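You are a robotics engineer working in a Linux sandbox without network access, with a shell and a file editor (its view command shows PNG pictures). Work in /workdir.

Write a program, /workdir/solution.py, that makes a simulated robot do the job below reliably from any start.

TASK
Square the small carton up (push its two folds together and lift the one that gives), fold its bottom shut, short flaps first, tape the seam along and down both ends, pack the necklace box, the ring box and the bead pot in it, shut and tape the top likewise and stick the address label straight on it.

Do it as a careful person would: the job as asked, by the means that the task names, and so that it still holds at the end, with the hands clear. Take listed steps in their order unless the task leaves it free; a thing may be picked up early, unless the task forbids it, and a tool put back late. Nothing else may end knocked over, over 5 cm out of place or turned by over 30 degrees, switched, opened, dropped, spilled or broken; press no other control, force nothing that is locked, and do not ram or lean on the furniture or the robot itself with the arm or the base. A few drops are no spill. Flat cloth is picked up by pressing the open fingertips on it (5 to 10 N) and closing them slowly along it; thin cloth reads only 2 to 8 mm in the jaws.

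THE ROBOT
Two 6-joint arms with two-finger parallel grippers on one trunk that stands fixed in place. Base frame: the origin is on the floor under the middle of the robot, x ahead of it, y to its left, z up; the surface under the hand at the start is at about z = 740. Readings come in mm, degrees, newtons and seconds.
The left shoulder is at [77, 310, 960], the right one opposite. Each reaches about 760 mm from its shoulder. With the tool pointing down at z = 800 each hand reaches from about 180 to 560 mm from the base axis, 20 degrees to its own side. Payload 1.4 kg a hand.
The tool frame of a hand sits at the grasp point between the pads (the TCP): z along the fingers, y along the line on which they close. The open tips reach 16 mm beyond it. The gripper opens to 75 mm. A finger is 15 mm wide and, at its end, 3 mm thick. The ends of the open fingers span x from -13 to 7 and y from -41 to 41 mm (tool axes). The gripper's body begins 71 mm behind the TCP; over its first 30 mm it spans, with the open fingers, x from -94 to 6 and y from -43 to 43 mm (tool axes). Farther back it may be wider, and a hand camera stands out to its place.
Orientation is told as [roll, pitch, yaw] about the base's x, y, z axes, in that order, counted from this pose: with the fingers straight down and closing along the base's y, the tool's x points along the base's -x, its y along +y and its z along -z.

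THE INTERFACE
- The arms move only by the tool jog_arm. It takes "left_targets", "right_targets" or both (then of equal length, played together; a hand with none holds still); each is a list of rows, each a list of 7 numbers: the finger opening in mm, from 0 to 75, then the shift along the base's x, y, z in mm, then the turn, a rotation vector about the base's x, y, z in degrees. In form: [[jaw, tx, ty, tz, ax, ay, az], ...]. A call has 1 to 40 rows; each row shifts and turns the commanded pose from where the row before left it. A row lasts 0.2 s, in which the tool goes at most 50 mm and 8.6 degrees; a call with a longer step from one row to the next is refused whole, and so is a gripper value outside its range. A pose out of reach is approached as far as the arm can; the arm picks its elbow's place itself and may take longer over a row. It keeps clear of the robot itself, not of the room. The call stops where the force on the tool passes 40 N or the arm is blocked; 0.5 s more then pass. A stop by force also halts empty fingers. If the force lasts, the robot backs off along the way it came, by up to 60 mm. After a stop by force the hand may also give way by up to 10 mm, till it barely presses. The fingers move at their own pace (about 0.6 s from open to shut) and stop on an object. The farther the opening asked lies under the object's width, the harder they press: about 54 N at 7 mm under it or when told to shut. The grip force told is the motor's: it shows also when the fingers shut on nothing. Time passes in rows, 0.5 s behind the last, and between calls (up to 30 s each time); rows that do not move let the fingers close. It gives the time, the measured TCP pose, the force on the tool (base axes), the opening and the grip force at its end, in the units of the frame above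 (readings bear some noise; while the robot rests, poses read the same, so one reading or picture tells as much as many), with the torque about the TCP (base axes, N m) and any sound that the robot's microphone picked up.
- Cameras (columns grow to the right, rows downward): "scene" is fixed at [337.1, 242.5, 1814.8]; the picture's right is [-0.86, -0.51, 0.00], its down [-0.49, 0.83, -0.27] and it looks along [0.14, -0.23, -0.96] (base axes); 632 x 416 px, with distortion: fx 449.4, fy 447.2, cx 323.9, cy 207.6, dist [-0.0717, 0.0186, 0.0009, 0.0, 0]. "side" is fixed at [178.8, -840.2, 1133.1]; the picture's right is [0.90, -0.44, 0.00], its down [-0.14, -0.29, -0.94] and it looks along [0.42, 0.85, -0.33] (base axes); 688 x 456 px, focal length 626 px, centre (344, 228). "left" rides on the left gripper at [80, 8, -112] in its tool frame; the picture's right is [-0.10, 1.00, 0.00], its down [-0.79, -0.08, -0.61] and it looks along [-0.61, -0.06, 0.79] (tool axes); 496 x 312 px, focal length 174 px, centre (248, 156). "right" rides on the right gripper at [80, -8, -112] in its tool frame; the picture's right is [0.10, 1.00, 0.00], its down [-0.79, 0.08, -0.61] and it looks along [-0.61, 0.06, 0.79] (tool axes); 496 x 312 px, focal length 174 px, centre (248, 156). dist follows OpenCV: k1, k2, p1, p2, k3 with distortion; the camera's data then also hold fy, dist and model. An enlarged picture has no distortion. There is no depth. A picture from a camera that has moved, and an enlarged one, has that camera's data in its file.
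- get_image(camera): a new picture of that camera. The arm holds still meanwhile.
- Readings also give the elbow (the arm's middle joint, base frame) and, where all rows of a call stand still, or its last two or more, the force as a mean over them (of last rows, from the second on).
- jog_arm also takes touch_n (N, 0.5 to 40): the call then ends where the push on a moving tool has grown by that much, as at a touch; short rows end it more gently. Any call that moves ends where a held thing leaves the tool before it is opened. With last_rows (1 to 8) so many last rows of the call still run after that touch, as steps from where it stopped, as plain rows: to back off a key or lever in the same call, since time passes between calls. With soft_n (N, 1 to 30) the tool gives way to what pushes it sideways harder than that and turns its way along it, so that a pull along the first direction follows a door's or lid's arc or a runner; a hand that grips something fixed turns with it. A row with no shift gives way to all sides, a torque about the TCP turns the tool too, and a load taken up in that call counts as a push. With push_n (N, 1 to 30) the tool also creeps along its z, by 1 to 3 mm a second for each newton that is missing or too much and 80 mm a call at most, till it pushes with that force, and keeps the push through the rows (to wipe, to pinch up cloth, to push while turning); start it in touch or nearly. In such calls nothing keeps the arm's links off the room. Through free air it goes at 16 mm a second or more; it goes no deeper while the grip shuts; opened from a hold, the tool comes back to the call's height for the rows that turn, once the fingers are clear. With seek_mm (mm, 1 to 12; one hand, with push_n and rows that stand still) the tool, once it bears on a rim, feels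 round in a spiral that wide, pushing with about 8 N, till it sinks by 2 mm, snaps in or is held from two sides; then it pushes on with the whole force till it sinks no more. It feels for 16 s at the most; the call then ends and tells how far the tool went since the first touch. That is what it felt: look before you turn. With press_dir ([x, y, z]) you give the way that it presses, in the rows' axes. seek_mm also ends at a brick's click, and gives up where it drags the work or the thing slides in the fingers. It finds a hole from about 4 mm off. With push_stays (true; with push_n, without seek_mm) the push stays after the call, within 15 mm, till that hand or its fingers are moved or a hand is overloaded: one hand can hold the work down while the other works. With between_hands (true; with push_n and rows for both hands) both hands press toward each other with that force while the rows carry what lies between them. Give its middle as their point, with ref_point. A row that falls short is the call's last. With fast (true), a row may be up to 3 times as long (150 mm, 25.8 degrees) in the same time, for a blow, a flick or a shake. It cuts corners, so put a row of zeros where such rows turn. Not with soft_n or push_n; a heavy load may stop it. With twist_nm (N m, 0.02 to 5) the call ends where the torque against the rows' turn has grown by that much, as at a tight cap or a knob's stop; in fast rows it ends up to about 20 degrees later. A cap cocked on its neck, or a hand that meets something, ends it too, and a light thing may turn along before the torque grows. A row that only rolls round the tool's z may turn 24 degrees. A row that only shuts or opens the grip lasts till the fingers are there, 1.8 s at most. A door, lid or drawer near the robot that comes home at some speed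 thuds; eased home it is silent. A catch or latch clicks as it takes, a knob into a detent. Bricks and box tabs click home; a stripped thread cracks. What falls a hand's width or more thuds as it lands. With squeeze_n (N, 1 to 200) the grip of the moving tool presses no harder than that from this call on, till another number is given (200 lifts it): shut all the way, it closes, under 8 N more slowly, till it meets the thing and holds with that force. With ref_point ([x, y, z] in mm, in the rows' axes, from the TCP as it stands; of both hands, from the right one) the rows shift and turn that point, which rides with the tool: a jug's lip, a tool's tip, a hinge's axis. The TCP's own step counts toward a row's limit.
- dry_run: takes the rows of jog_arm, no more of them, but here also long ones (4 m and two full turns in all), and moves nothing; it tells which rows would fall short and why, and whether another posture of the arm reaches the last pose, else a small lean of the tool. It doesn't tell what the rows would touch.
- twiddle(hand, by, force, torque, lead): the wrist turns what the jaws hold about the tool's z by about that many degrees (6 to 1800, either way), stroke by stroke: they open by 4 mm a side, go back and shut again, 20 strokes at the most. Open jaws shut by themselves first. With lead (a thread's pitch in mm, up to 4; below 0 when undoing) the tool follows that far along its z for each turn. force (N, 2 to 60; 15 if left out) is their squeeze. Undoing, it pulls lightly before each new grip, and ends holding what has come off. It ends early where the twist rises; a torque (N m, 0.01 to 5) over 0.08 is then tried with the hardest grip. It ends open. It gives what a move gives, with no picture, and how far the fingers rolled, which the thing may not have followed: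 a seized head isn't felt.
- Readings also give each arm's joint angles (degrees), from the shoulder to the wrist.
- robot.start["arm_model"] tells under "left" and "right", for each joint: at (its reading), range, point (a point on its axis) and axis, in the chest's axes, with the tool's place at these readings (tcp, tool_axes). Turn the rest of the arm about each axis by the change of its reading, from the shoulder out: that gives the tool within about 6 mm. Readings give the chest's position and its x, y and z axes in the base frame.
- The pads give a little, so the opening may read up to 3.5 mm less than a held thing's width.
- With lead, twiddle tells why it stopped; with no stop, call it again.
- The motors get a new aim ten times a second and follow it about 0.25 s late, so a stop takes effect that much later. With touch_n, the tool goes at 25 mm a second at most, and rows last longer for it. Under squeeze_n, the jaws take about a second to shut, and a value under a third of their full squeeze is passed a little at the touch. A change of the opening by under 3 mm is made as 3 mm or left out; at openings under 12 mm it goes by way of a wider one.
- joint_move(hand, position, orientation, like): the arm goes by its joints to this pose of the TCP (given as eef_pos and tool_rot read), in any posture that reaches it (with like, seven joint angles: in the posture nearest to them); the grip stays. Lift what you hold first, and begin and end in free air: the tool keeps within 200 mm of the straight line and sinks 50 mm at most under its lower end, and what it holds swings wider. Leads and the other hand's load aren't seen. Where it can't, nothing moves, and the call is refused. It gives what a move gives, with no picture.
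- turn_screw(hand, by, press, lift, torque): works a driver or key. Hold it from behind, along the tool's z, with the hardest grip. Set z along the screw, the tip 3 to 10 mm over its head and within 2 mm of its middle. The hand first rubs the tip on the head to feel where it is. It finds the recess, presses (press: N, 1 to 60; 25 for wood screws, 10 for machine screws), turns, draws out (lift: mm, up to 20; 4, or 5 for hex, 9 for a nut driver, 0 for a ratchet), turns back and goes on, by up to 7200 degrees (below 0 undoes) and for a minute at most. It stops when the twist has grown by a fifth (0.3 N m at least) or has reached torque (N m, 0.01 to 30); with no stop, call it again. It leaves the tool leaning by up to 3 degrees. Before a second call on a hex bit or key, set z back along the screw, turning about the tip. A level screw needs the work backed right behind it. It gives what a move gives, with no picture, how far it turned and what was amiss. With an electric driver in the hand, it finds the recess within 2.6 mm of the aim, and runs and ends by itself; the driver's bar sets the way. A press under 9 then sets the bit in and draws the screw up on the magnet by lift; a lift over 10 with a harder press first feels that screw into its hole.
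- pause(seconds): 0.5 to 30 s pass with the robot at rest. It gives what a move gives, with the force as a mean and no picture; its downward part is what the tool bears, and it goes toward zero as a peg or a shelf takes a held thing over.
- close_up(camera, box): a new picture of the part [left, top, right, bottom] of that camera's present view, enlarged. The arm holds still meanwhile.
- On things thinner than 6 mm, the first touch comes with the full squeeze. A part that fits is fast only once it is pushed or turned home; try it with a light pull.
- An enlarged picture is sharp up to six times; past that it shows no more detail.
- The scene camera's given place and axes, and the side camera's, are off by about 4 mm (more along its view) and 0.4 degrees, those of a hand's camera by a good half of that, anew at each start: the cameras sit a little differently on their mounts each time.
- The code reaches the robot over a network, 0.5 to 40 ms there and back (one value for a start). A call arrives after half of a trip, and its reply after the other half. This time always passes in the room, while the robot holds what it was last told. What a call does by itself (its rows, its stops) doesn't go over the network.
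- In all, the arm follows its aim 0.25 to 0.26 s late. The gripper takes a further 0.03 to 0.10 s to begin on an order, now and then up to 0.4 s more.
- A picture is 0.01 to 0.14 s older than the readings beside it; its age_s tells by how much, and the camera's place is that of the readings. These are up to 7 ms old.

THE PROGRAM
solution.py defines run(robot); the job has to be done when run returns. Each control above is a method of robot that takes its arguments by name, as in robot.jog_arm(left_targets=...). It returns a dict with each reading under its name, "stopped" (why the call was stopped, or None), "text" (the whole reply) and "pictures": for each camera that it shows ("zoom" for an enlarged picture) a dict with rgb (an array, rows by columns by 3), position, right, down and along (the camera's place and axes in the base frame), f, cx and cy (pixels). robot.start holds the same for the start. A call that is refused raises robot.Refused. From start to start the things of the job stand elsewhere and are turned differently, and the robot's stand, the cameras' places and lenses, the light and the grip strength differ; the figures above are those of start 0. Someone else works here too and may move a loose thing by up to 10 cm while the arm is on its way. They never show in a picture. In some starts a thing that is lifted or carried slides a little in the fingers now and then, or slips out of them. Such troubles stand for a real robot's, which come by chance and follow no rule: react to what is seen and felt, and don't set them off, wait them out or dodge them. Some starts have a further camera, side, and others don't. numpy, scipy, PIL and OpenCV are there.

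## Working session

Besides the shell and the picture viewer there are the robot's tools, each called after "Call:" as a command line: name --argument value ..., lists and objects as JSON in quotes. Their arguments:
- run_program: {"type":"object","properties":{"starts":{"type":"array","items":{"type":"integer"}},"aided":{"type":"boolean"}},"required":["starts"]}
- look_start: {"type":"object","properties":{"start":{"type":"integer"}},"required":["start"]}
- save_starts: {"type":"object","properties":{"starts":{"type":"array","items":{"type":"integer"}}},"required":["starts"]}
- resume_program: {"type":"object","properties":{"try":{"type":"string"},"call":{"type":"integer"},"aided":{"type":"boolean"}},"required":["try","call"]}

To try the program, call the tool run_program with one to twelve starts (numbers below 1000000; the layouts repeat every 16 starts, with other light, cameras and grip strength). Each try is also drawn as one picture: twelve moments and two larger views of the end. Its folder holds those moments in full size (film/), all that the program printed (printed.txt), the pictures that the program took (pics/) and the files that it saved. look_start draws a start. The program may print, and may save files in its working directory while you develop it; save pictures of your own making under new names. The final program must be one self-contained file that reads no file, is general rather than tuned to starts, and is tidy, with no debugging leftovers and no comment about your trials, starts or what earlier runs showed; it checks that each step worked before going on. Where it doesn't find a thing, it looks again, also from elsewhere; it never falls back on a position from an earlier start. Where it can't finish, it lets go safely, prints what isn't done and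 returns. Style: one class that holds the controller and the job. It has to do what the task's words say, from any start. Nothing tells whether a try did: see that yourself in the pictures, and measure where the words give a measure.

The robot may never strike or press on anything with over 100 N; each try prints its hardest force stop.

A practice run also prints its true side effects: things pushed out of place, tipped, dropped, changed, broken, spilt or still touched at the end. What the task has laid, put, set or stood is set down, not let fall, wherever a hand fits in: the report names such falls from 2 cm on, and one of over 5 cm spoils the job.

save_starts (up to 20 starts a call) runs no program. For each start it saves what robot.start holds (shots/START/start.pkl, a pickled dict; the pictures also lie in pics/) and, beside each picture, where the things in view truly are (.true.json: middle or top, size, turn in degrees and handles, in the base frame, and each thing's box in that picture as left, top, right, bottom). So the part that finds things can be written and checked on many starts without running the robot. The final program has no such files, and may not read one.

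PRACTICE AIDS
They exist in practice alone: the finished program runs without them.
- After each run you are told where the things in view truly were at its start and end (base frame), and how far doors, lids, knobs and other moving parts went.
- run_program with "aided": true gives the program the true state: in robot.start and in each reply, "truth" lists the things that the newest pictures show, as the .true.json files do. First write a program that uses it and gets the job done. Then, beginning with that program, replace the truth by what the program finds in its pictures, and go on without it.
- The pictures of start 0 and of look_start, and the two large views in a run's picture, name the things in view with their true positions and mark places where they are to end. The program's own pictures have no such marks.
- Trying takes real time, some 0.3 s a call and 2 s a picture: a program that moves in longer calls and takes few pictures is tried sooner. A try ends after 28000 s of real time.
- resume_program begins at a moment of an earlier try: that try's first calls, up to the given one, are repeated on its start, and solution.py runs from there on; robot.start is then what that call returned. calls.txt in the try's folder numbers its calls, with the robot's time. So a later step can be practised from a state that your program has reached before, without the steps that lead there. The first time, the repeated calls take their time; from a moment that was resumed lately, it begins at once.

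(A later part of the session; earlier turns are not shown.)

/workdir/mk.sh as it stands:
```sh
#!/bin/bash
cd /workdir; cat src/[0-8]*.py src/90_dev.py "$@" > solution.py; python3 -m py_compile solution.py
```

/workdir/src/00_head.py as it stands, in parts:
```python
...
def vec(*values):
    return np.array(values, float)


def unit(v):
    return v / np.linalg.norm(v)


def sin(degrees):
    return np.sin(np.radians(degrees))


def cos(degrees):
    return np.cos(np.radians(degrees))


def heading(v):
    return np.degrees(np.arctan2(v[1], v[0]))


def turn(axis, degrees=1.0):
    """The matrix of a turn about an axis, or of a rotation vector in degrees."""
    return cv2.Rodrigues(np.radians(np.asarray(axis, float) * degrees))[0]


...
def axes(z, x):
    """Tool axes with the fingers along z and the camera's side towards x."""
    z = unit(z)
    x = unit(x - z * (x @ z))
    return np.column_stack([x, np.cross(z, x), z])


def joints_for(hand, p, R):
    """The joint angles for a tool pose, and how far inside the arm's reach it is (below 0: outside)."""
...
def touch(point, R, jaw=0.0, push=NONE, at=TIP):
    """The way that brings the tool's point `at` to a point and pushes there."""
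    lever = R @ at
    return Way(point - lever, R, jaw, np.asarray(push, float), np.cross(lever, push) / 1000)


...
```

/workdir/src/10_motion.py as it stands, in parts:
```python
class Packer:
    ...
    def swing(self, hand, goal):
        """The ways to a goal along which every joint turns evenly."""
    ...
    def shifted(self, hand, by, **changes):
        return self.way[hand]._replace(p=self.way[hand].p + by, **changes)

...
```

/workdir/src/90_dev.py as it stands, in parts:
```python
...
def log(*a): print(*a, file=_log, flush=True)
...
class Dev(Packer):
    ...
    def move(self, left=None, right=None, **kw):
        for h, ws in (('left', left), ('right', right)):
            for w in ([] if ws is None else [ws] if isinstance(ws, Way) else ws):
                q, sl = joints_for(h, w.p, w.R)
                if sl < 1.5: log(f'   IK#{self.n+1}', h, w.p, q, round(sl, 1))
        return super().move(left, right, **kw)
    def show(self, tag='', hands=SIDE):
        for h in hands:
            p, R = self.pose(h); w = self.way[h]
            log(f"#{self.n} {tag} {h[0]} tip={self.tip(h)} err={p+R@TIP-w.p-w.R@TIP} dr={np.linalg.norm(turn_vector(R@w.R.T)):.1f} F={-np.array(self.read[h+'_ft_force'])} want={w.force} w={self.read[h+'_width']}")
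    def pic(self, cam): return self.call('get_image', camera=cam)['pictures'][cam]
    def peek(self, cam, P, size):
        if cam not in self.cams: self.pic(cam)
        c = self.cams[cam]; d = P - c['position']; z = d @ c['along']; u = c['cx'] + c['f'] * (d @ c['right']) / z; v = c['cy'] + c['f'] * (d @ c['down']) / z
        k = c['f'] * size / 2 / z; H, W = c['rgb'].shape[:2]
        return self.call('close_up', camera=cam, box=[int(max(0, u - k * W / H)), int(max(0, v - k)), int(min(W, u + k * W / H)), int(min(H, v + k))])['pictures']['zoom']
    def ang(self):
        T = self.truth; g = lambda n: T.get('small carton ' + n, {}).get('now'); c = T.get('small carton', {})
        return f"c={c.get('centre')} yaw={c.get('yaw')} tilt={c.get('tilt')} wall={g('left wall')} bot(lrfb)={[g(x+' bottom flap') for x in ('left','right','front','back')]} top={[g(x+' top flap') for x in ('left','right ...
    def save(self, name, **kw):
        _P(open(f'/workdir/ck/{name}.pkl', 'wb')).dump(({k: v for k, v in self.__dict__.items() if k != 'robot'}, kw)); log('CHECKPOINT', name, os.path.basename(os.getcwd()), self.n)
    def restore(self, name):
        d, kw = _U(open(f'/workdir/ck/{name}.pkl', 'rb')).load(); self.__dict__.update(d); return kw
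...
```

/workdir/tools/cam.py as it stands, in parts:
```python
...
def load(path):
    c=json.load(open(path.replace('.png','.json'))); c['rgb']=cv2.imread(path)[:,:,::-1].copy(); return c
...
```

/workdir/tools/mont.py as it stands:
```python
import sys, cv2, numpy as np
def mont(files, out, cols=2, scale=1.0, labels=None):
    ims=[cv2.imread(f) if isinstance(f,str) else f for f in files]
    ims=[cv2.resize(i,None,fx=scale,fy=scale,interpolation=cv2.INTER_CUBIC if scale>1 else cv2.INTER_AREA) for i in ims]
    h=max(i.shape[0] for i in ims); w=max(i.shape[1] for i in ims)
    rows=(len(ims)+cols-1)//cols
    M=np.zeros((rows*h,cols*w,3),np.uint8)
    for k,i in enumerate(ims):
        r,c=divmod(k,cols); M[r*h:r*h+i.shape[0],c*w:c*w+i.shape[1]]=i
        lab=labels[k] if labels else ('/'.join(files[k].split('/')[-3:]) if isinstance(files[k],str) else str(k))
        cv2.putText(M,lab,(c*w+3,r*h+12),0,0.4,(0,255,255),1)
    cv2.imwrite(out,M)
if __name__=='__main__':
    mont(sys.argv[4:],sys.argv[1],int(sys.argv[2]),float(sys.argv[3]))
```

```bash
cd /workdir && cat dev/t0.py dev/e10.py dev/e13.py; cat last.sh pics.sh; ls dev tools runs
```

```text
def square(c):
    t=c.truth['small carton']; o=vec(*t['centre'][:2],740); Q=turn(Z,t['yaw']+90); ex=-Q@Y
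    RL=lambda lean:Q@turn(Y,-10)@turn(X,-lean)@DOWN; RR=lambda over:Q@turn(Y,-15)@turn(X,-5-over)@DOWN
    a=o-ex*115; b=o+ex*255
    c.move(touch(a+Z*100,RL(38)),touch(b+Z*100,RR(0)))
    c.move(touch(a+Z*8,RL(38)),touch(b+Z*8,RR(0)),speed=100)
    c.move(touch(a,RL(38),push=-5*Z),touch(b,RR(0),push=-2*Z),speed=25)
    a=o-ex*101+Z; b=o+ex*243
    c.move(touch(a,RL(38),push=ex*8-Z*5),touch(b,RR(0),push=-ex*8-Z),speed=30)
    def arc(th,F,V=0):
        d=ex*(204+140*cos(th))+Z*(140*sin(th)-3); u=unit(d)
        return touch(a,RL(np.interp(th,[60,105],[38,48])),push=u*F-Z*(6+F*.1)),touch(a+d,RR(min(th,100)*.05),push=-u*F-Z*V)
    c.move(*arc(11,9),speed=40); d0=np.linalg.norm(c.tip('left')-c.tip('right'))
    c.move(*arc(11,26),speed=60,rest=2)
    c.move(*zip(*[arc(*w) for w in ((14,18),(22,11),(40,8))]),speed=60,rest=1); log('shortened',d0-np.linalg.norm(c.tip('left')-c.tip('right')))
    c.move(*zip(*[arc(*w) for w in ((60,4),(75,2),(90,2),(70,1),(50,0),(28,0))]),speed=100)
    RN=Q@turn(Y,-15)@turn(X,35)@DOWN
    def notch(th,H,V,off=NONE): return touch(o+ex*(48+140*cos(th))+Z*(8+140*sin(th))+off,RN,45,-ex*H-Z*V,at=vec(0,22,16))
    B=o+ex*(103+140*cos(33))+Z*(5+140*sin(33)); over=lambda k:touch(B-RN[:,2]*k,RN,70)
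    c.move(right=[c.shifted('right',ex*30),over(40)],speed=150); log('rest',c.wall(o))
    c.move(right=over(-20),speed=80)
    c.move(touch(a,RL(38),push=ex*4-Z*6),[notch(*w) for w in ((33,1,0),(45,2,0),(65,2,1),(80,2,3),(92,2,6))],speed=80)
    c.move([c.slack('left'),touch(a-RL(38)[:,2]*220,RL(38))])
    c.move(right=[notch(*w) for w in ((105,1,6),(120,0,5),(131,0,6))],speed=80,rest=2)
    c.peek('side',o+ex*50+Z*50,350); log(135,c.ang()); c.show(hands=['right'])
    c.move(right=[notch(120,0,1),notch(105,0,0),notch(90,0,0,ex*3),notch(80,0,0,Z*6+ex*10),notch(80,0,0,Z*50+ex*40)],speed=60)
    c.peek('side',o+ex*50+Z*50,350); log('free',c.ang())
def slide(c,goal,yaw1):
    t=c.truth['small carton']; o=vec(*t['centre'][:2],740); yaw0=t['yaw']
    def ways(s,gap,h,F,V):
        yaw=yaw0+(yaw1-yaw0)*s; ex=vec(cos(yaw),sin(yaw),0); f=np.cross(Z,ex); p=o+(vec(*goal,740)-o)*s+ex*70
        u,half=(ex,174) if yaw0<-45 else (-f,126); Q=turn(Z,heading(u)+90)@turn(Y,-15)
        return touch(p-u*(half+gap)+Z*h,Q@turn(X,-8)@DOWN,0,u*F-Z*V),touch(p+u*(half+gap)+Z*h,Q@turn(X,8)@DOWN,0,-u*F-Z*V)
    c.move(*ways(0,14,90,0,0)); c.move(*ways(0,14,8,0,0),speed=100); c.move(*ways(0,14,0,0,4),speed=25); c.move(*ways(0,0,0,6,4),speed=40); c.show('held')
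    c.move(*zip(*[ways(s,0,0,6,3) for s in (.25,.5,.75,1)]),speed=80,rest=1); c.show('slid'); c.move(*zip(ways(1,0,1,0,0),ways(1,20,5,0,0),ways(1,20,60,0,0)),speed=80)
    c.peek('side',vec(*goal,740),400); log(c.ang())
def flip(c,o,ex,h0,h1,goal,yaw1,sense=1):
    """turn by 90 about the seam; sense 1: the top goes away from the robot"""
    yaw0=heading(ex)
    def ways(a,centre,gap,F):
        yaw=yaw0+(yaw1-yaw0)*a/90; ex=vec(cos(yaw),sin(yaw),0); f=np.cross(Z,ex); ax=-ex
        p=48+a if sense>0 else 138-a
        z=cos(65)*(turn(ax,p)@f)+sin(65)*ex
        RR=turn(ax,-20)@turn(f,38)@np.column_stack([-f,ax,-Z])
        return touch(centre-ex*(103.5+gap),axes(z,-ex),60,ex*F,at=vec(-7,0,16)),touch(centre+ex*(103.5+gap)+Z*6,RR,0,-ex*F,at=vec(3,3,16))
    c0=vec(*o[:2],740+h0); c1=vec(*goal[:2],740+h1)
    L,R=ways(0,c0+Z*120,40,0); c.move(c.swing('left',L),c.swing('right',R))
    c.move(*zip(ways(0,c0,25,0),ways(0,c0,8,0)),speed=120); c.move(*ways(0,c0,0,7),speed=30,rest=1); c.show('held'); c.peek('side',c0,400); log(c.ang())
    def at(a):
        p=c0+(c1-c0)*a/90; p[2]=740+h0*cos(a)+h1*sin(a)+16; return ways(a,p,0,7)
    for a in (0,7,15,30,45,60,75,90):
        c.move(*at(a),speed=60); c.peek('side',c0+Z*30,400); log(a,c.ang()[:70]); c.show()
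        if c.truth['small carton']['centre'][2]<745 and a>5: return
    c.move(*ways(90,c1-Z*2,0,7),speed=30); c.move(*zip(ways(90,c1,0,0),ways(90,c1,15,0)),speed=60); c.move(*zip(ways(90,c1,40,0),ways(90,c1+Z*140,60,0)),speed=150); c.peek('side',c0,400); log('set',c.ang())
def stand(c,o,ex,goal,yaw1):
    """lying on its side -> on its far flaps"""
    yaw0=heading(ex)
    def way(a,centre,jaw,back=0):
        yaw=yaw0+(yaw1-yaw0)*min(a,90)/90; ex=vec(cos(yaw),sin(yaw),0); f=np.cross(Z,ex); T=turn(-ex,a)
        return touch(centre+T@(-f*(102+back)+Z*(72+back*.25)-ex*20),turn(-ex,a+15)@axes(cos(60)*f+sin(60)*ex,f),jaw,at=vec(0,0,12))
    c0=vec(*o[:2],740+73); c1=vec(*goal,740+122.5)
    c.move(c.swing('left',way(0,c0+Z*90,50,50)),c.swing('right',touch(vec(330,-380,980),turn(Y,-20)@DOWN)))
    c.move([way(0,c0,50,45),way(0,c0,50)],speed=100,rest=1); c.show('at',['left']); c.peek('side',c0,400)
    c.move(way(0,c0,0),rest=4); c.show('shut',['left']); c.peek('side',c0,400); log(c.ang())
    def at(a):
        p=c0+(c1-c0)*a/90; p[2]=740+73*cos(a)+122.5*sin(a)+np.interp(a,[0,20,90],[10,25,25]); return way(a,p,0)
    for aa in ((0,15,30,45),(60,75,90)):
        c.move([at(a) for a in aa],speed=120); c.peek('side',c0+Z*50,400); log(aa[-1],c.ang()); c.show('',['left'])
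    c.move(way(90,c1,0),speed=30,rest=2); c.peek('side',c0+Z*50,400); log('down',c.ang())
    c.move(way(90,c1,50),rest=2); c.move([way(90,c1,50,60),way(90,c1,50,100)]); c.peek('side',c0+Z*50,400); log('free',c.ang())
def run(robot):
    c=Dev(robot); slide(c,(470,-170),-68); square(c); c.pic('scene'); o,ex,up=c.true_frame(); log(o,ex.round(2).tolist(),up.round(2).tolist()); c.save('sq2')
    stand(c,o,unit(ex*vec(1,1,0)),(450,-150),-52); c.pic('scene'); c.save('up2')
def run(robot):
    c=Dev(robot); c.restore('sq2'); o,ex,up=c.true_frame()
    flip(c,o,unit(ex*vec(1,1,0)),73,122,vec(430,-170,0),-65); c.pic('scene'); c.save('up2')
#!/bin/bash
ls -d /workdir/runs/* | sort -V | tail -1
#!/bin/bash
# pics.sh cols scale [grep pattern] [run]
cd /workdir; R=${4:-$(./last.sh)}; python3 tools/mont.py view/a.png $1 $2 $(ls $R/pics/*.png | grep -v /000_ | grep -E "${3:-.}")
dev:
base.py
e1.py
e10.py
e11.py
e12.py
e13.py
e2.py
e3.py
e4.py
e5.py
e6.py
e7.py
e8.py
e9.py
gun.py
t0.py

runs:
002_start3
003_start4
004_start4
005_start13
006_start15
007_start2
008_start2
009_start2
010_start2
011_start13
012_start2
013_start2
014_start2
015_start15
016_start15
017_start15
018_start15
019_start2
020_start2
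021_start2
022_start2
023_start15
023_start2
023_start5
024_start2
025_start2
026_start2
027_start2
028_start2
029_start2
030_start2
031_start2
032_start2

tools:
cam.py
flipik.py
guard.py
handview.py
ik2.py
ik3.py
ikstudy.py
mont.py
summ.py
```

```bash
cd /workdir && cat dev/gun.py; ls start0 start0/pics; python3 -c "
import json
d=json.load(open('shots/2/pics/000_scene.true.json'))
for t in (d if isinstance(d,list) else d.get('things',d)): print(t)
"; tail -15 runs/032_start2/log.txt
```

```text
def grip(beta,flip=False,X=-200,Y=8):
    b=np.radians(beta); z=A(np.sin(b),np.cos(b),0); y=A(0,0,-1 if flip else 1)
    return A(X,Y,35),np.c_[np.cross(y,z),y,z]
def gunR(sx,e):
    Xg=sx*np.cos(np.radians(e))-Z*np.sin(np.radians(e)); Yg=np.cross(Z,sx); return np.c_[Xg,Yg,np.cross(Xg,Yg)]
def gunrest(t):
    Xg=rz(t['yaw'])@A(1,0,0); Zg=rz(t['yaw'])@A(0,1,0); return A(t['centre'])+142*Xg-52*Zg,np.c_[Xg,-Z,Zg]
def take_gun(c,beta=15):
    h='right'; c.go(h,A(380,-450,900),ry(-20)@DOWN,50); c.pic('right'); t=c.truth['red tape gun']; o,R=gunrest(t)
    gp,gR=grip(10,0,-195); p=o+R@gp
    c.go(h,p+Z*70,R@gR); c.go(h,p-Z*2,v=20); c.go(h,jaw=0,hold=4); c.show('grip',[h])
    c.go(h,p+Z*25,v=10,hold=3); c.show('lift',[h]); c.go(h,p+Z*25,rz(35)@R@gR); c.go(h,p,v=8); c.go(h,jaw=55,hold=3); c.by(h,Z*80)
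    c.pic('right'); t=c.truth['red tape gun']; log(t); o,R=gunrest(t)
    gp,gR=grip(beta,1,-190); p=o+R@gp
    R0=c.cmd[h][1]; c.path({h:[(p+Z*80,rz(-60)@R0,None),(p+Z*80,rz(-120)@R0,None),(p+Z*80,R@gR,None)]},w=8)
    c.go(h,p-Z*3,v=20); c.go(h,jaw=0,hold=4); c.show('grip2',[h]); c.pic('right'); t=c.truth['red tape gun']; log(t)
    o,R=gunrest(t); p,Rt=c.pose(h); gp,gR=R.T@(p-o),R.T@Rt; log('gp',gp,gR.round(3).tolist())
    c.by(h,Z*100,v=20,hold=3); c.show('up',[h]); log(c.last['right_moment'])
    return gp,gR
class Gun:
    def __init__(s,c,gp,gR): s.c,s.gp,s.gR=c,gp,gR
    def tool(s,p,R,F=0*Z):
        at=lambda X:s.gR.T@(A(X)-s.gp)
        return loaded('right',p+R@s.gp,R@s.gR,[(4.5*Z,at([-130,0,45])),(A(F),at([0,0,0]))])
    def now(s):
        p,R=s.c.pose('right'); Rg=R@s.gR.T; return p-Rg@s.gp,Rg
    def go(s,ways,tag='',**kw):
        r=s.c.path({'right':[(*s.tool(p,R,F),0) for p,R,F in ways]},**kw); p,R=s.now()
        log(f"#{s.c.n} {tag} roller={p} want={ways[-1][0]} e={np.degrees(np.arcsin(-R[2,0])):.1f} Y={R[:,1].round(2).tolist()} F={s.c.force('right')-A(0,0,-4.5)} FL={s.c.force('left')}"); return r
start0:
pics

start0/pics:
000_left.json
000_left.png
000_right.json
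000_right.png
000_scene.json
000_scene.png
000_side.json
000_side.png
{'name': 'small carton', 'centre': [438.0, -122.0, 742.0], 'size': [200.0, 101.0, 4.0], 'yaw': -90.0, 'tilt': 0, 'foot_top_z': [740.0, 743.0]}
{'name': 'necklace box', 'centre': [497.0, 101.0, 753.0], 'size': [140.0, 44.0, 26.0], 'yaw': 110.0, 'tilt': 0, 'foot_top_z': [740.0, 766.0], 'box': [379, 264, 442, 310]}
{'name': 'small carton inside', 'top': [394.0, -122.0, 813.0], 'size': [188.0, 128.0], 'yaw': -90.0}
{'name': 'ring box', 'centre': [560.0, 265.0, 758.0], 'size': [50.0, 50.0, 36.0], 'yaw': 19.0, 'tilt': 0, 'foot_top_z': [740.0, 776.0], 'box': [424, 343, 457, 376]}
{'name': 'bead pot', 'centre': [370.0, 194.0, 767.0], 'size': [48.0, 48.0, 55.0], 'yaw': -110.0, 'tilt': 0, 'foot_top_z': [740.0, 795.0], 'box': [463, 268, 490, 291]}
{'name': 'address label', 'centre': [660.0, 131.0, 815.0], 'size': [60.0, 90.0, 0.0], 'yaw': -120.0, 'tilt': 0, 'foot_top_z': [814.0, 816.0], 'box': [346, 326, 393, 363]}
{'name': 'small carton left bottom flap', 'centre': [356.0, -91.0, 748.0], 'handles': [[329.0, -114.0, 749.0]], 'moves': 'turns', 'axis': [-0.01, -1.0, 0.03], 'pivot': [392.0, -92.0, 748.0], 'now': 0.0, 'shut_open': [90.0, 0.0], 'box': [367, 164, 424, 220]}
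{'name': 'small carton front bottom flap', 'centre': [352.0, -122.0, 742.0], 'handles': [[325.0, -89.0, 742.0]], 'moves': 'turns', 'axis': [0.01, 1.0, 0.0], 'pivot': [388.0, -122.0, 742.0], 'now': 0.0, 'shut_open': [90.0, 0.0], 'box': [367, 162, 425, 215]}
{'name': 'small carton left wall', 'centre': [439.0, -92.0, 748.0], 'moves': 'turns', 'axis': [-1.0, 0.01, 0.0], 'pivot': [438.0, -162.0, 749.0], 'now': 2.0, 'shut_open': [90.0, 0.0], 'box': [338, 180, 404, 247]}
{'name': 'small carton back bottom flap', 'centre': [351.0, -261.0, 751.0], 'handles': [[323.0, -294.0, 751.0]], 'moves': 'turns', 'axis': [-0.01, -1.0, 0.0], 'pivot': [387.0, -262.0, 751.0], 'now': 0.0, 'shut_open': [90.0, 0.0], 'box': [316, 109, 387, 179]}
{'name': 'small carton right bottom flap', 'centre': [355.0, -292.0, 744.0], 'handles': [[328.0, -269.0, 743.0]], 'moves': 'turns', 'axis': [0.01, 1.0, -0.03], 'pivot': [390.0, -292.0, 744.0], 'now': -0.0, 'shut_open': [90.0, 0.0]}
{'name': 'small carton back wall', 'centre': [437.0, -262.0, 751.0], 'moves': 'turns', 'axis': [-1.0, 0.01, 0.0], 'pivot': [436.0, -362.0, 749.0], 'now': 178.0, 'shut_open': [90.0, 0.0], 'box': [285, 124, 368, 206]}
{'name': 'small carton left top flap', 'centre': [521.0, -93.0, 748.0], 'handles': [[548.0, -93.0, 748.0]], 'moves': 'turns', 'axis': [0.01, 1.0, -0.03], 'pivot': [485.0, -93.0, 748.0], 'now': 0.0, 'shut_open': [90.0, 0.0], 'box': [317, 205, 375, 265]}
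{'name': 'small carton right wall', 'centre': [437.0, -293.0, 744.0], 'moves': 'turns', 'axis': [-1.0, 0.01, 0.0], 'pivot': [438.0, -222.0, 743.0], 'now': 2.0, 'shut_open': [90.0, 0.0]}
{'name': 'small carton front top flap', 'centre': [525.0, -123.0, 742.0], 'handles': [[552.0, -123.0, 742.0]], 'moves': 'turns', 'axis': [-0.01, -1.0, 0.0], 'pivot': [489.0, -123.0, 742.0], 'now': 0.0, 'shut_open': [90.0, 0.0], 'box': [301, 205, 369, 266]}
{'name': 'small carton back top flap', 'centre': [524.0, -263.0, 751.0], 'handles': [[551.0, -263.0, 751.0]], 'moves': 'turns', 'axis': [0.01, 1.0, 0.0], 'pivot': [488.0, -263.0, 751.0], 'now': 0.0, 'shut_open': [90.0, 0.0], 'box': [264, 150, 336, 223]}
135 c=[466.0, -138.0, 742.0] yaw=-79.0 tilt=0 wall=135.0 bot(lrfb)=[0.0, -0.0, 0.3, 0.0] top=[0.2, -0.0, 0.0, -0.0]
#22  r tip=[ 463.5 -141.1  837.9] err=[  4.1 -15.   -3.6] dr=2.5 F=[-3.7  3.7 -9.3] want=[ 0.  0. -6.] w=45.0
free c=[464.0, -135.0, 742.0] yaw=-80.0 tilt=0 wall=81.1 bot(lrfb)=[0.0, -0.0, 0.3, 0.0] top=[0.2, -0.0, 0.0, -0.0]
[ 466.1 -146.7  812.7] [0.18, -0.98, -0.05] [0.98, 0.18, 0.0]
CHECKPOINT sq2 032_start2 25
#27 at l tip=[ 363.7 -146.4  882.8] err=[-1.   2.3 -1.7] dr=0.4 F=[ 0.7 -0.7 -0.6] want=[0. 0. 0.] w=49.6
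#29 shut l tip=[ 366.  -151.9  900.8] err=[ 1.3 -3.2 16.3] dr=2.8 F=[-0.6  0.7 -1.6] want=[0. 0. 0.] w=2.6
c=[458.0, -138.0, 746.0] yaw=-80.0 tilt=3 wall=78.2 bot(lrfb)=[0.0, -0.0, 0.3, -9.2] top=[0.2, -0.0, 0.0, -0.0]
45 c=[367.0, -164.0, 854.0] yaw=-66.0 tilt=57 wall=78.6 bot(lrfb)=[0.0, -0.0, 0.3, -1.7] top=[0.2, -0.0, 1.3, -0.0]
#32  l tip=[ 429.2 -138.9 1018.3] err=[-3.6  2.7 -6.2] dr=1.0 F=[-0.5  2.5  0.1] want=[0. 0. 0.] w=2.4
90 c=[369.0, -190.0, 908.0] yaw=-51.0 tilt=101 wall=78.6 bot(lrfb)=[0.0, -0.0, 0.3, -1.9] top=[0.2, -0.0, 1.3, -0.0]
#34  l tip=[494.3 -88.2 981.9] err=[-1.8  4.7 -5.7] dr=1.1 F=[ 1.2 -0.   0.8] want=[0. 0. 0.] w=2.4
down c=[372.0, -192.0, 887.0] yaw=-51.0 tilt=101 wall=78.6 bot(lrfb)=[0.0, -0.0, 0.3, -1.9] top=[0.2, -0.0, 1.3, 0.0]
free c=[345.0, -212.0, 861.0] yaw=-51.0 tilt=90 wall=78.4 bot(lrfb)=[0.0, -0.0, 0.3, -1.4] top=[0.2, -0.0, 1.5, -0.1]
CHECKPOINT up2 032_start2 40
```

View /workdir/start0/pics/000_scene.png

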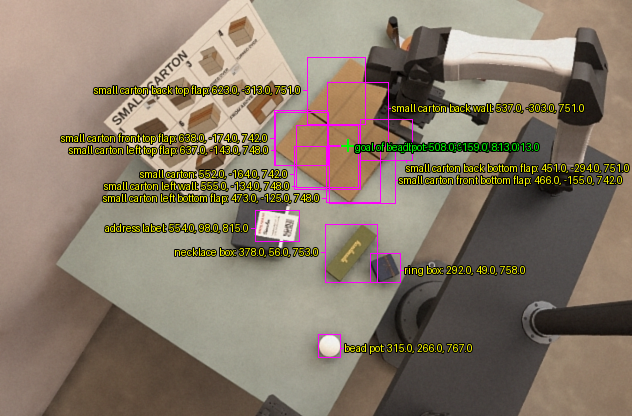

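```bash
cd /workdir && ls runs/002_start3/pics runs/003_start4/pics runs/032_start2/pics view; cat runs/032_start2/calls.txt | tail -5
```

```text
runs/002_start3/pics:
000_left.json
000_left.png
000_right.json
000_right.png
000_scene.json
000_scene.png
000_side.json
000_side.png
001_zoom.json
001_zoom.png
002_zoom.json
002_zoom.png
003_zoom.json
003_zoom.png
004_zoom.json
004_zoom.png
005_zoom.json
005_zoom.png
006_zoom.json
006_zoom.png
007_zoom.json
007_zoom.png
008_zoom.json
008_zoom.png

runs/003_start4/pics:
000_left.json
000_left.png
000_right.json
000_right.png
000_scene.json
000_scene.png
000_side.json
000_side.png

runs/032_start2/pics:
000_left.json
000_left.png
000_right.json
000_right.png
000_scene.json
000_scene.png
000_side.json
000_side.png
009_zoom.json
009_zoom.png
022_zoom.json
022_zoom.png
028_zoom.json
028_zoom.png
031_zoom.json
031_zoom.png
032_scene.json
032_scene.png
036_zoom.json
036_zoom.png
038_zoom.json
038_zoom.png
041_zoom.json
041_zoom.png
043_zoom.json
043_zoom.png
045_zoom.json
045_zoom.png
049_zoom.json
049_zoom.png
050_scene.json
050_scene.png

view:
a.png
b.png
36 65.2 s close_up
37 67.0 s jog_arm
38 68.3 s jog_arm
39 68.3 s close_up
40 68.4 s get_image
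```

```bash
cd /workdir && ./pics.sh 3 0.9 zoom runs/002_start3 && python3 tools/mont.py view/b.png 2 1 runs/032_start2/pics/049_zoom.png runs/032_start2/pics/050_scene.png
```

```text
(no output)
```

View /workdir/view/a.png

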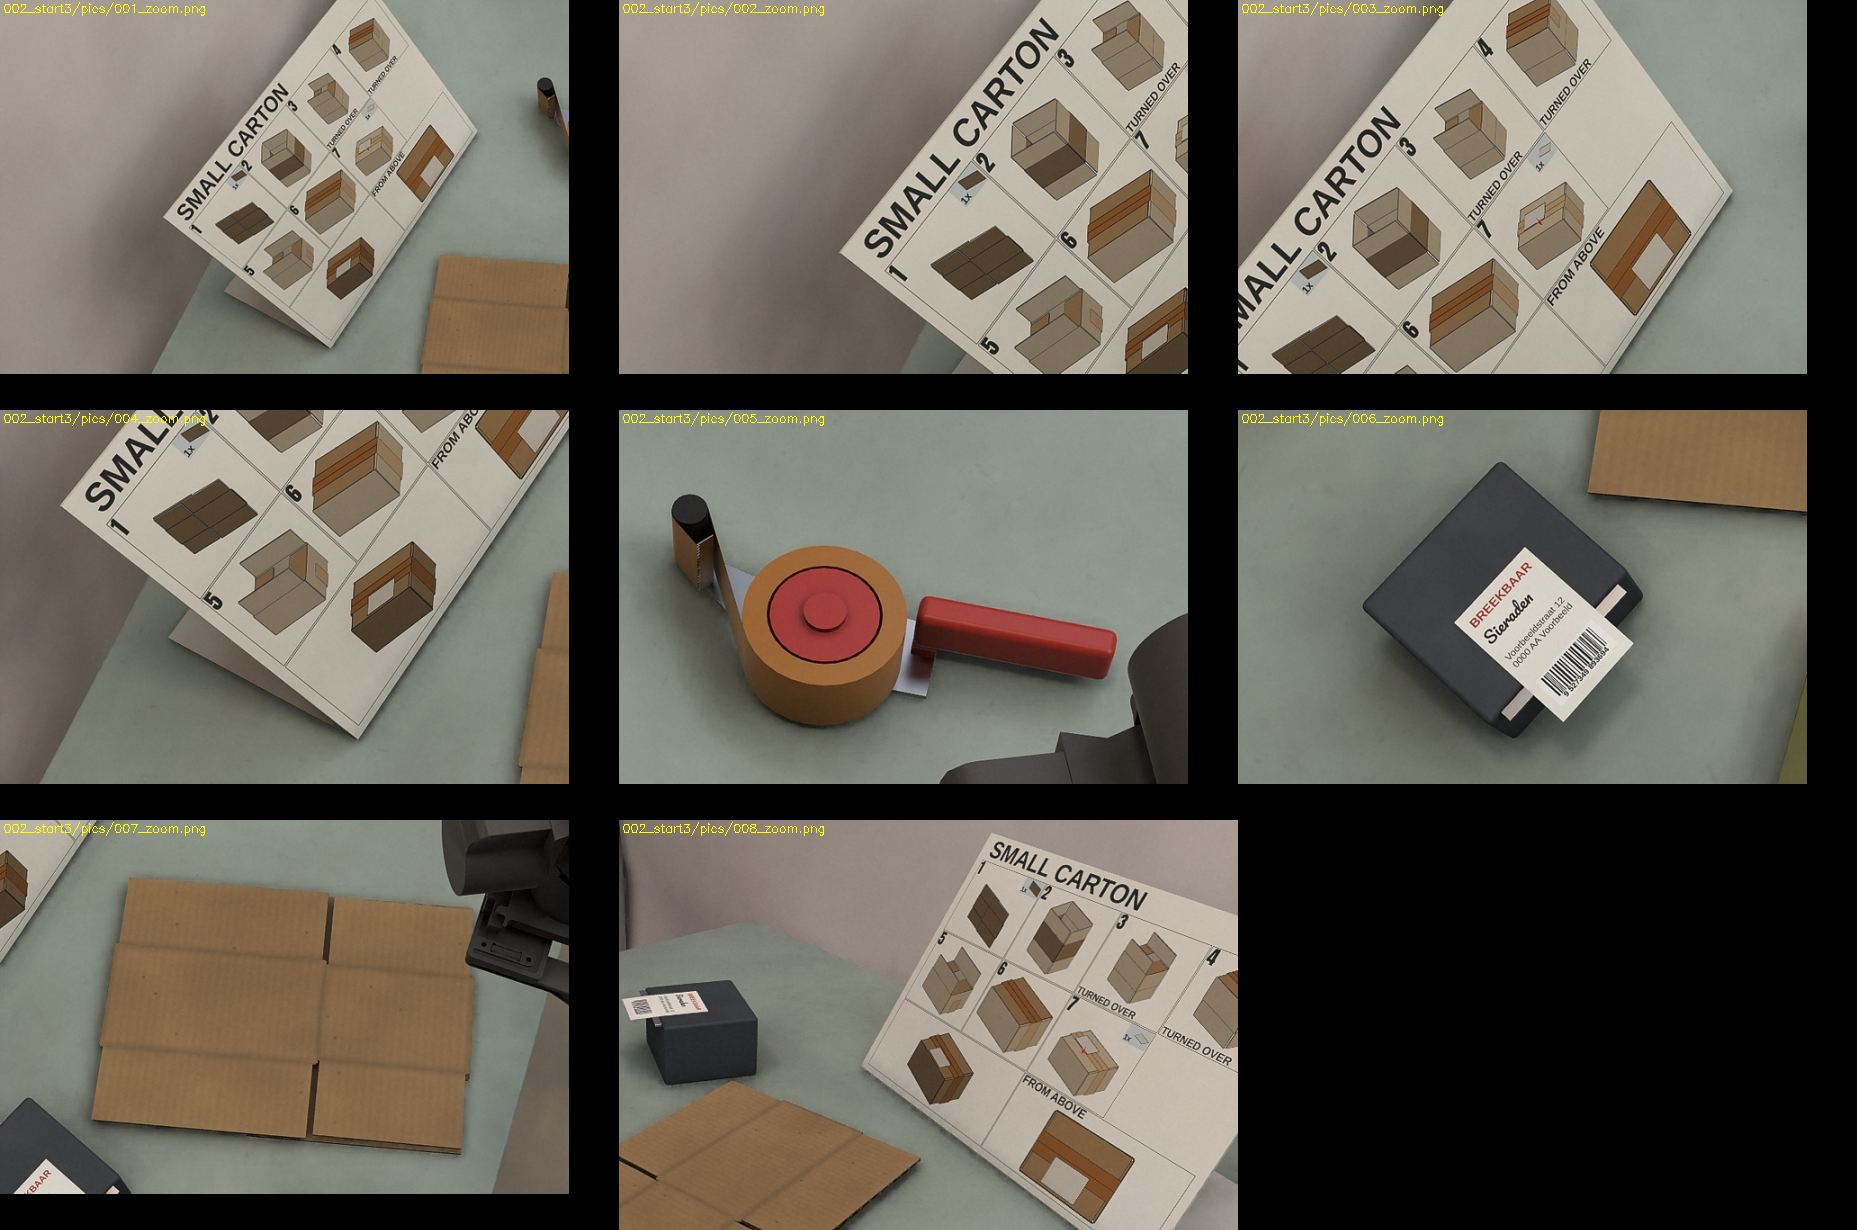

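View /workdir/view/b.png

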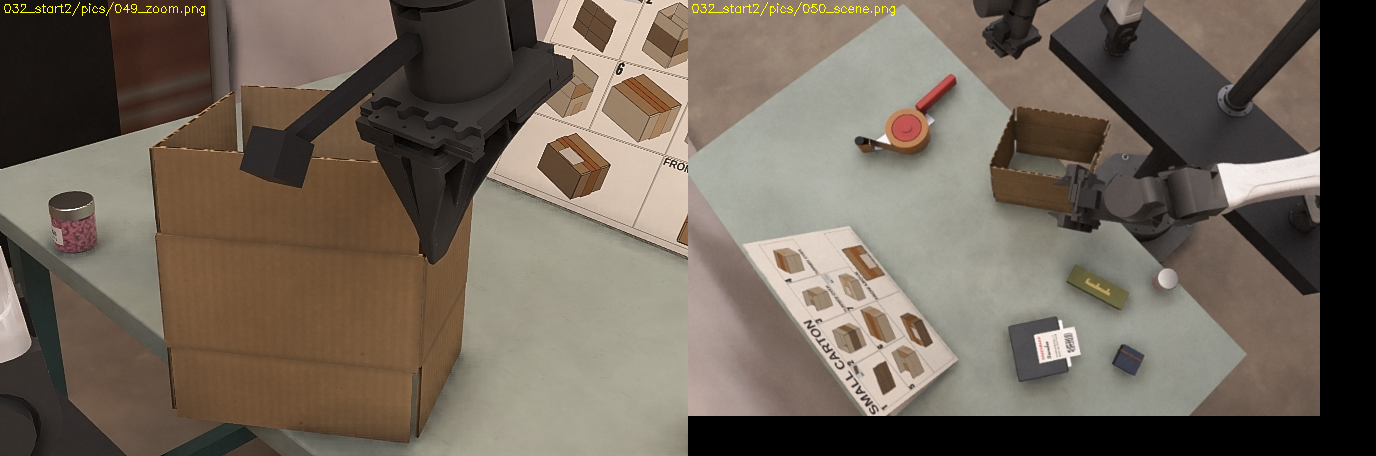

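```bash
cd /workdir && cat > tools/env.py <<'E'
import glob
src=''.join(open(f).read() for f in sorted(glob.glob('/workdir/src/[0-8]*.py')))
exec(src)
np.set_printoptions(precision=1, suppress=True, linewidth=170)
E
cat > /tmp/t.py <<'E'
exec(open('/workdir/tools/env.py').read())
for o,yaw in (((409,-179),-51),((440,-140),-50),((470,-170),-55)):
  ex=vec(cos(yaw),sin(yaw),0); f=np.cross(Z,ex); c=vec(*o,908)
  print(o)
  for hand,s in (('left',-1),('right',1)):
    best=[]
    for lean in (15,25,35):
      for tilt in (0,10,20,30):
        for name,x in (('x=-ex',-ex),('x=ex',ex),('x=-f',-f),('x=f',f)):
          R=axes(turn(ex,tilt)@(-Z*cos(lean)-s*ex*sin(lean)),x)
          sl=min(joints_for(hand,touch(c+s*ex*(103-58*sin(a))+Z*58*cos(a),R).p,R)[1] for a in (-20,45,90,135))
          if sl>3: best.append((lean,tilt,name,round(sl)))
    print(' ',hand,best)
E
python3 /tmp/t.py
```

```text
(409, -179)
  left [(15, 0, 'x=-f', 7), (15, 0, 'x=f', 4), (15, 10, 'x=-f', 6), (15, 20, 'x=-f', 6), (15, 30, 'x=-f', 5), (25, 0, 'x=-ex', 6), (25, 0, 'x=-f', 29), (25, 0, 'x=f', 26), (25, 10, 'x=-ex', 5), (25, 10, 'x=-f', 26), (25, 10, 'x=f', 23), (25, 20, 'x=-ex', 4), (25, 20, 'x=-f', 22), (25, 20, 'x=f', 21), (25, 30, 'x=-ex', 3), (25, 30, 'x=-f', 17), (25, 30, 'x=f', 18), (35, 0, 'x=-ex', 29), (35, 0, 'x=-f', 29), (35, 0, 'x=f', 36), (35, 10, 'x=-ex', 28), (35, 10, 'x=-f', 26), (35, 10, 'x=f', 39), (35, 20, 'x=-ex', 27), (35, 20, 'x=-f', 23), (35, 20, 'x=f', 42), (35, 30, 'x=-ex', 27), (35, 30, 'x=-f', 19), (35, 30, 'x=f', 39)]
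  right [(15, 20, 'x=-ex', 5), (15, 20, 'x=-f', 3), (15, 30, 'x=-ex', 18), (15, 30, 'x=-f', 17)]
(440, -140)
  left [(15, 0, 'x=-f', 10), (15, 0, 'x=f', 11), (15, 10, 'x=-f', 11), (15, 10, 'x=f', 10), (15, 20, 'x=-f', 13), (15, 20, 'x=f', 9), (15, 30, 'x=-f', 14), (15, 30, 'x=f', 8), (25, 0, 'x=-ex', 12), (25, 0, 'x=-f', 32), (25, 0, 'x=f', 32), (25, 10, 'x=-ex', 12), (25, 10, 'x=-f', 31), (25, 10, 'x=f', 32), (25, 20, 'x=-ex', 12), (25, 20, 'x=-f', 27), (25, 20, 'x=f', 30), (25, 30, 'x=-ex', 13), (25, 30, 'x=-f', 23), (25, 30, 'x=f', 29), (35, 0, 'x=-ex', 34), (35, 0, 'x=-f', 34), (35, 0, 'x=f', 32), (35, 10, 'x=-ex', 34), (35, 10, 'x=-f', 31), (35, 10, 'x=f', 35), (35, 20, 'x=-ex', 35), (35, 20, 'x=-f', 28), (35, 20, 'x=f', 38), (35, 30, 'x=-ex', 36), (35, 30, 'x=-f', 24), (35, 30, 'x=f', 40)]
  right [(15, 30, 'x=-ex', 17), (15, 30, 'x=-f', 14)]
(470, -170)
  left [(25, 0, 'x=-f', 10), (25, 0, 'x=f', 16), (25, 10, 'x=-f', 15), (25, 10, 'x=f', 17), (25, 20, 'x=-f', 19), (25, 20, 'x=f', 18), (25, 30, 'x=-f', 24), (25, 30, 'x=f', 18), (35, 0, 'x=-ex', 15), (35, 0, 'x=-f', 32), (35, 0, 'x=f', 25), (35, 10, 'x=-ex', 17), (35, 10, 'x=-f', 36), (35, 10, 'x=f', 28), (35, 20, 'x=-ex', 20), (35, 20, 'x=-f', 34), (35, 20, 'x=f', 31), (35, 30, 'x=-ex', 24), (35, 30, 'x=-f', 31), (35, 30, 'x=f', 33)]
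  right [(15, 30, 'x=-ex', 12), (15, 30, 'x=-f', 8)]
```

```bash
cd /workdir && cat > dev/e14.py <<'E'
def run(robot):
    c=Dev(robot); c.restore('up2'); T=c.truth
    PL,PR=(vec(*T[f'small carton {s} bottom flap']['pivot']) for s in ('left','right')); ex=unit((PR-PL)*vec(1,1,0)); f=np.cross(Z,ex); o=(PL+PR)/2; log(PL,PR,heading(ex))
    RL=axes(-Z*cos(33)+ex*sin(33),-ex); RR=axes(turn(ex,27)@(-Z*cos(15)-ex*sin(15)),-ex)
    def ways(a,r=58,F=0,up=0):
        out=[]
        for P,s,R,off in ((PL,1,RL,0),(PR,-1,RR,30)):
            d=s*ex*sin(a)+Z*cos(a); n=s*ex*cos(a)-Z*sin(a)
            out.append(touch(P+d*r-n*6+f*off+Z*up,R,0,n*F))
        return out
    L,R=ways(-25,60,0,60); c.move(c.shifted('left',Z*70)); c.move(c.swing('left',L),c.swing('right',R)); c.move(*ways(-22,60),speed=100,rest=1); c.show('at'); c.peek('side',o,400)
    for aa in ((0,15,30,45),(60,75,90),(105,120,135),):
        c.move(*zip(*[ways(a,58,min(max(a,0)/55,1)*2) for a in aa]),speed=50,rest=1); c.peek('side',o,400); log(aa[-1],c.ang()); c.show()
    c.pic('scene')
    c.move(*ways(140,58,5),speed=30,rest=2); c.peek('side',o,400); log('more',c.ang()); c.show()
    c.move(*zip(*[ways(a,58,0) for a in (120,100,80,60,40)]),speed=60); c.move(*ways(30,58,0,70)); c.peek('side',o,400); c.pic('scene'); log('free',c.ang()); c.save('short2')
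E
./mk.sh dev/e14.py
```

```text
(no output)
```

Call:
resume_program --try "032_start2" --call 40 --aided true

```text
start 2: the program ran to its end; ended at 88 s after 17 calls; force stops 0; side effects: none; picture: runs/033_start2/film.png
truly, at the start (base frame, mm): small carton middle [438.0, -122.0, 742.0], turned -90.0 degrees; necklace box middle [497.0, 101.0, 753.0], turned 110.0 degrees; small carton inside top [394.0, -122.0, 813.0], turned -90.0 degrees; ring box middle [560.0, 265.0, 758.0], turned 19.0 degrees; bead pot middle [370.0, 194.0, 767.0], turned -110.0 degrees; address label middle [660.0, 131.0, 815.0], turned -120.0 degrees; small carton left bottom flap middle [356.0, -91.0, 748.0], turned to 0.0 degrees (shut 90.0, open 0.0); small carton front bottom flap middle [352.0, -122.0, 742.0], turned to 0.0 degrees (shut 90.0, open 0.0); small carton left wall middle [439.0, -92.0, 748.0], turned to 2.0 degrees (shut 90.0, open 0.0); small carton back bottom flap middle [351.0, -261.0, 751.0], turned to 0.0 degrees (shut 90.0, open 0.0); small carton right bottom flap middle [355.0, -292.0, 744.0], turned to -0.0 degrees (shut 90.0, open 0.0); small carton back wall middle [437.0, -262.0, 751.0], turned to 178.0 degrees (shut 90.0, open 0.0); small carton left top flap middle [521.0, -93.0, 748.0], turned to 0.0 degrees (shut 90.0, open 0.0); small carton right wall middle [437.0, -293.0, 744.0], turned to 2.0 degrees (shut 90.0, open 0.0); small carton front top flap middle [525.0, -123.0, 742.0], turned to 0.0 degrees (shut 90.0, open 0.0); small carton back top flap middle [524.0, -263.0, 751.0], turned to 0.0 degrees (shut 90.0, open 0.0)
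truly, at the end (base frame, mm): small carton middle [408.0, -222.0, 861.0], turned 46.0 degrees; necklace box middle [497.0, 101.0, 753.0], turned 110.0 degrees; small carton inside top [357.0, -172.0, 906.0], turned 46.0 degrees; ring box middle [560.0, 265.0, 758.0], turned 19.0 degrees; bead pot middle [370.0, 194.0, 767.0], turned -110.0 degrees; address label middle [660.0, 131.0, 815.0], turned -120.0 degrees; small carton back bottom flap middle [386.0, -81.0, 948.0], turned to 1.4 degrees (shut 90.0, open 0.0); small carton front bottom flap middle [407.0, -221.0, 948.0], turned to 1.3 degrees (shut 90.0, open 0.0); small carton left bottom flap middle [324.0, -223.0, 944.0], turned to -1.0 degrees (shut 90.0, open 0.0); small carton right bottom flap middle [469.0, -80.0, 944.0], turned to -0.6 degrees (shut 90.0, open 0.0); small carton back wall middle [386.0, -81.0, 861.0], turned to 127.6 degrees (shut 90.0, open 0.0); small carton left wall middle [325.0, -223.0, 861.0], turned to 52.4 degrees (shut 90.0, open 0.0); small carton right wall middle [469.0, -80.0, 861.0], turned to 52.4 degrees (shut 90.0, open 0.0); small carton back top flap middle [386.0, -81.0, 775.0], turned to 1.5 degrees (shut 90.0, open 0.0); small carton front top flap middle [408.0, -222.0, 775.0], turned to 0.6 degrees (shut 90.0, open 0.0); small carton left top flap middle [325.0, -223.0, 779.0], turned to 0.2 degrees (shut 90.0, open 0.0)
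truly, parts that move: small carton left bottom flap turns from 90 (shut) to 0 (open) degrees: 0 at the start, -1 to 3.9 on the way, -1 at the end; small carton front bottom flap turns from 90 (shut) to 0 (open) degrees: 0 at the start, -1.6 to 1.3 on the way, 1.3 at the end; small carton left wall turns from 90 (shut) to 0 (open) degrees: 2 at the start, 2 to 135 on the way, 52.4 at the end; small carton back bottom flap turns from 90 (shut) to 0 (open) degrees: 0 at the start, -9.2 to 1.6 on the way, 1.4 at the end; small carton right bottom flap turns from 90 (shut) to 0 (open) degrees: -0 at the start, -0.6 to 1.1 on the way, -0.6 at the end; small carton back wall turns from 90 (shut) to 0 (open) degrees: 178 at the start, 45 to 178 on the way, 127.6 at the end; small carton left top flap turns from 90 (shut) to 0 (open) degrees: 0 at the start, 0 to 0.2 on the way, 0.2 at the end; small carton right wall turns from 90 (shut) to 0 (open) degrees: 2 at the start, 2 to 135 on the way, 52.4 at the end
```

```bash
cd /workdir && cat runs/033_start2/log.txt; ./pics.sh 4 0.7
```

```text
[346. -99. 908.] [ 472. -259.  908.] -51.77956794514996
   IK#41 left [ 508.9  -65.4 1140.3] [32.1 43.3 25.5 53.3 65.4  2.6] 1.4
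   IK#42 right [ 494.2 -289.9 1039.2] [-11.3  42.8  37.4  91.6  63.4  31.6] -3.6
   IK#42 right [ 511.7 -272.2 1033.6] [-10.2  51.1  25.6  96.8  60.   39.7] -8.8
#43 at l tip=[327.3 -75.3 958.6] err=[-1.3  1.7 -2.8] dr=0.4 F=[ 0.7 -2.4  0.4] want=[0. 0. 0.] w=0.0
#43 at r tip=[ 510.3 -264.8  955.1] err=[-2.7 -2.3 -6.3] dr=0.9 F=[-0.3  0.3 -0.3] want=[0. 0. 0.] w=0.0
45 c=[364.0, -213.0, 861.0] yaw=0.0 tilt=90 wall=36.0 bot(lrfb)=[3.9, 1.1, -1.4, -1.4] top=[0.2, -0.0, 1.5, -0.1]
#46  l tip=[ 367.2 -128.6  957.3] err=[-1.6 -0.7  4. ] dr=0.6 F=[ 1.6 -1.  -2.5] want=[ 0.7 -0.9 -1.2] w=0.0
#46  r tip=[ 470.3 -213.6  946.8] err=[-2.5 -2.1 -6.4] dr=1.0 F=[-2.1  2.   0.1] want=[-0.7  0.9 -1.2] w=0.0
90 c=[362.0, -214.0, 861.0] yaw=9.0 tilt=90 wall=20.3 bot(lrfb)=[2.8, 0.4, -1.5, 0.4] top=[0.2, -0.0, -0.6, -0.1]
#48  l tip=[ 373.7 -139.4  908.7] err=[-8.2  5.2 -5.3] dr=1.9 F=[ 0.7 -0.1 -2.1] want=[ 0. -0. -2.] w=0.0
#48  r tip=[ 466.2 -200.8  915.2] err=[ 6.5 -5.9  1.2] dr=1.9 F=[-1.5  0.8 -1.2] want=[-0.  0. -2.] w=0.0
135 c=[366.0, -218.0, 861.0] yaw=13.0 tilt=90 wall=15.8 bot(lrfb)=[2.6, -0.0, -1.6, 1.1] top=[0.2, -0.0, -1.6, 1.2]
#50  l tip=[ 371.2 -134.3  876.7] err=[-2.8  0.2  5.5] dr=0.4 F=[-1.8  0.3 -2.8] want=[-0.9  1.1 -1.4] w=0.0
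#50  r tip=[ 471.3 -200.5  906.9] err=[ 3.8  4.4 35.7] dr=5.2 F=[  4.6   2.8 -11.5] want=[ 0.9 -1.1 -1.4] w=0.0
more c=[405.0, -247.0, 862.0] yaw=26.0 tilt=90 wall=42.6 bot(lrfb)=[2.6, -0.0, -1.2, 1.1] top=[0.2, -0.3, -0.5, 1.4]
#53  l tip=[344.1 -96.6 835.2] err=[-27.8  35.3 -32.3] dr=10.2 F=[ 0.4 -1.4 -0.2] want=[-2.4  3.  -3.2] w=0.0
#53  r tip=[ 477.8 -224.3  860. ] err=[  8.1 -16.8  -7.5] dr=4.5 F=[ 0.7 -0.  -2.1] want=[ 2.4 -3.  -3.2] w=0.0
free c=[408.0, -222.0, 861.0] yaw=46.0 tilt=90 wall=52.4 bot(lrfb)=[-1.0, -0.6, 1.3, 1.4] top=[0.2, -0.3, 0.6, 1.5]
CHECKPOINT short2 033_start2 57
```

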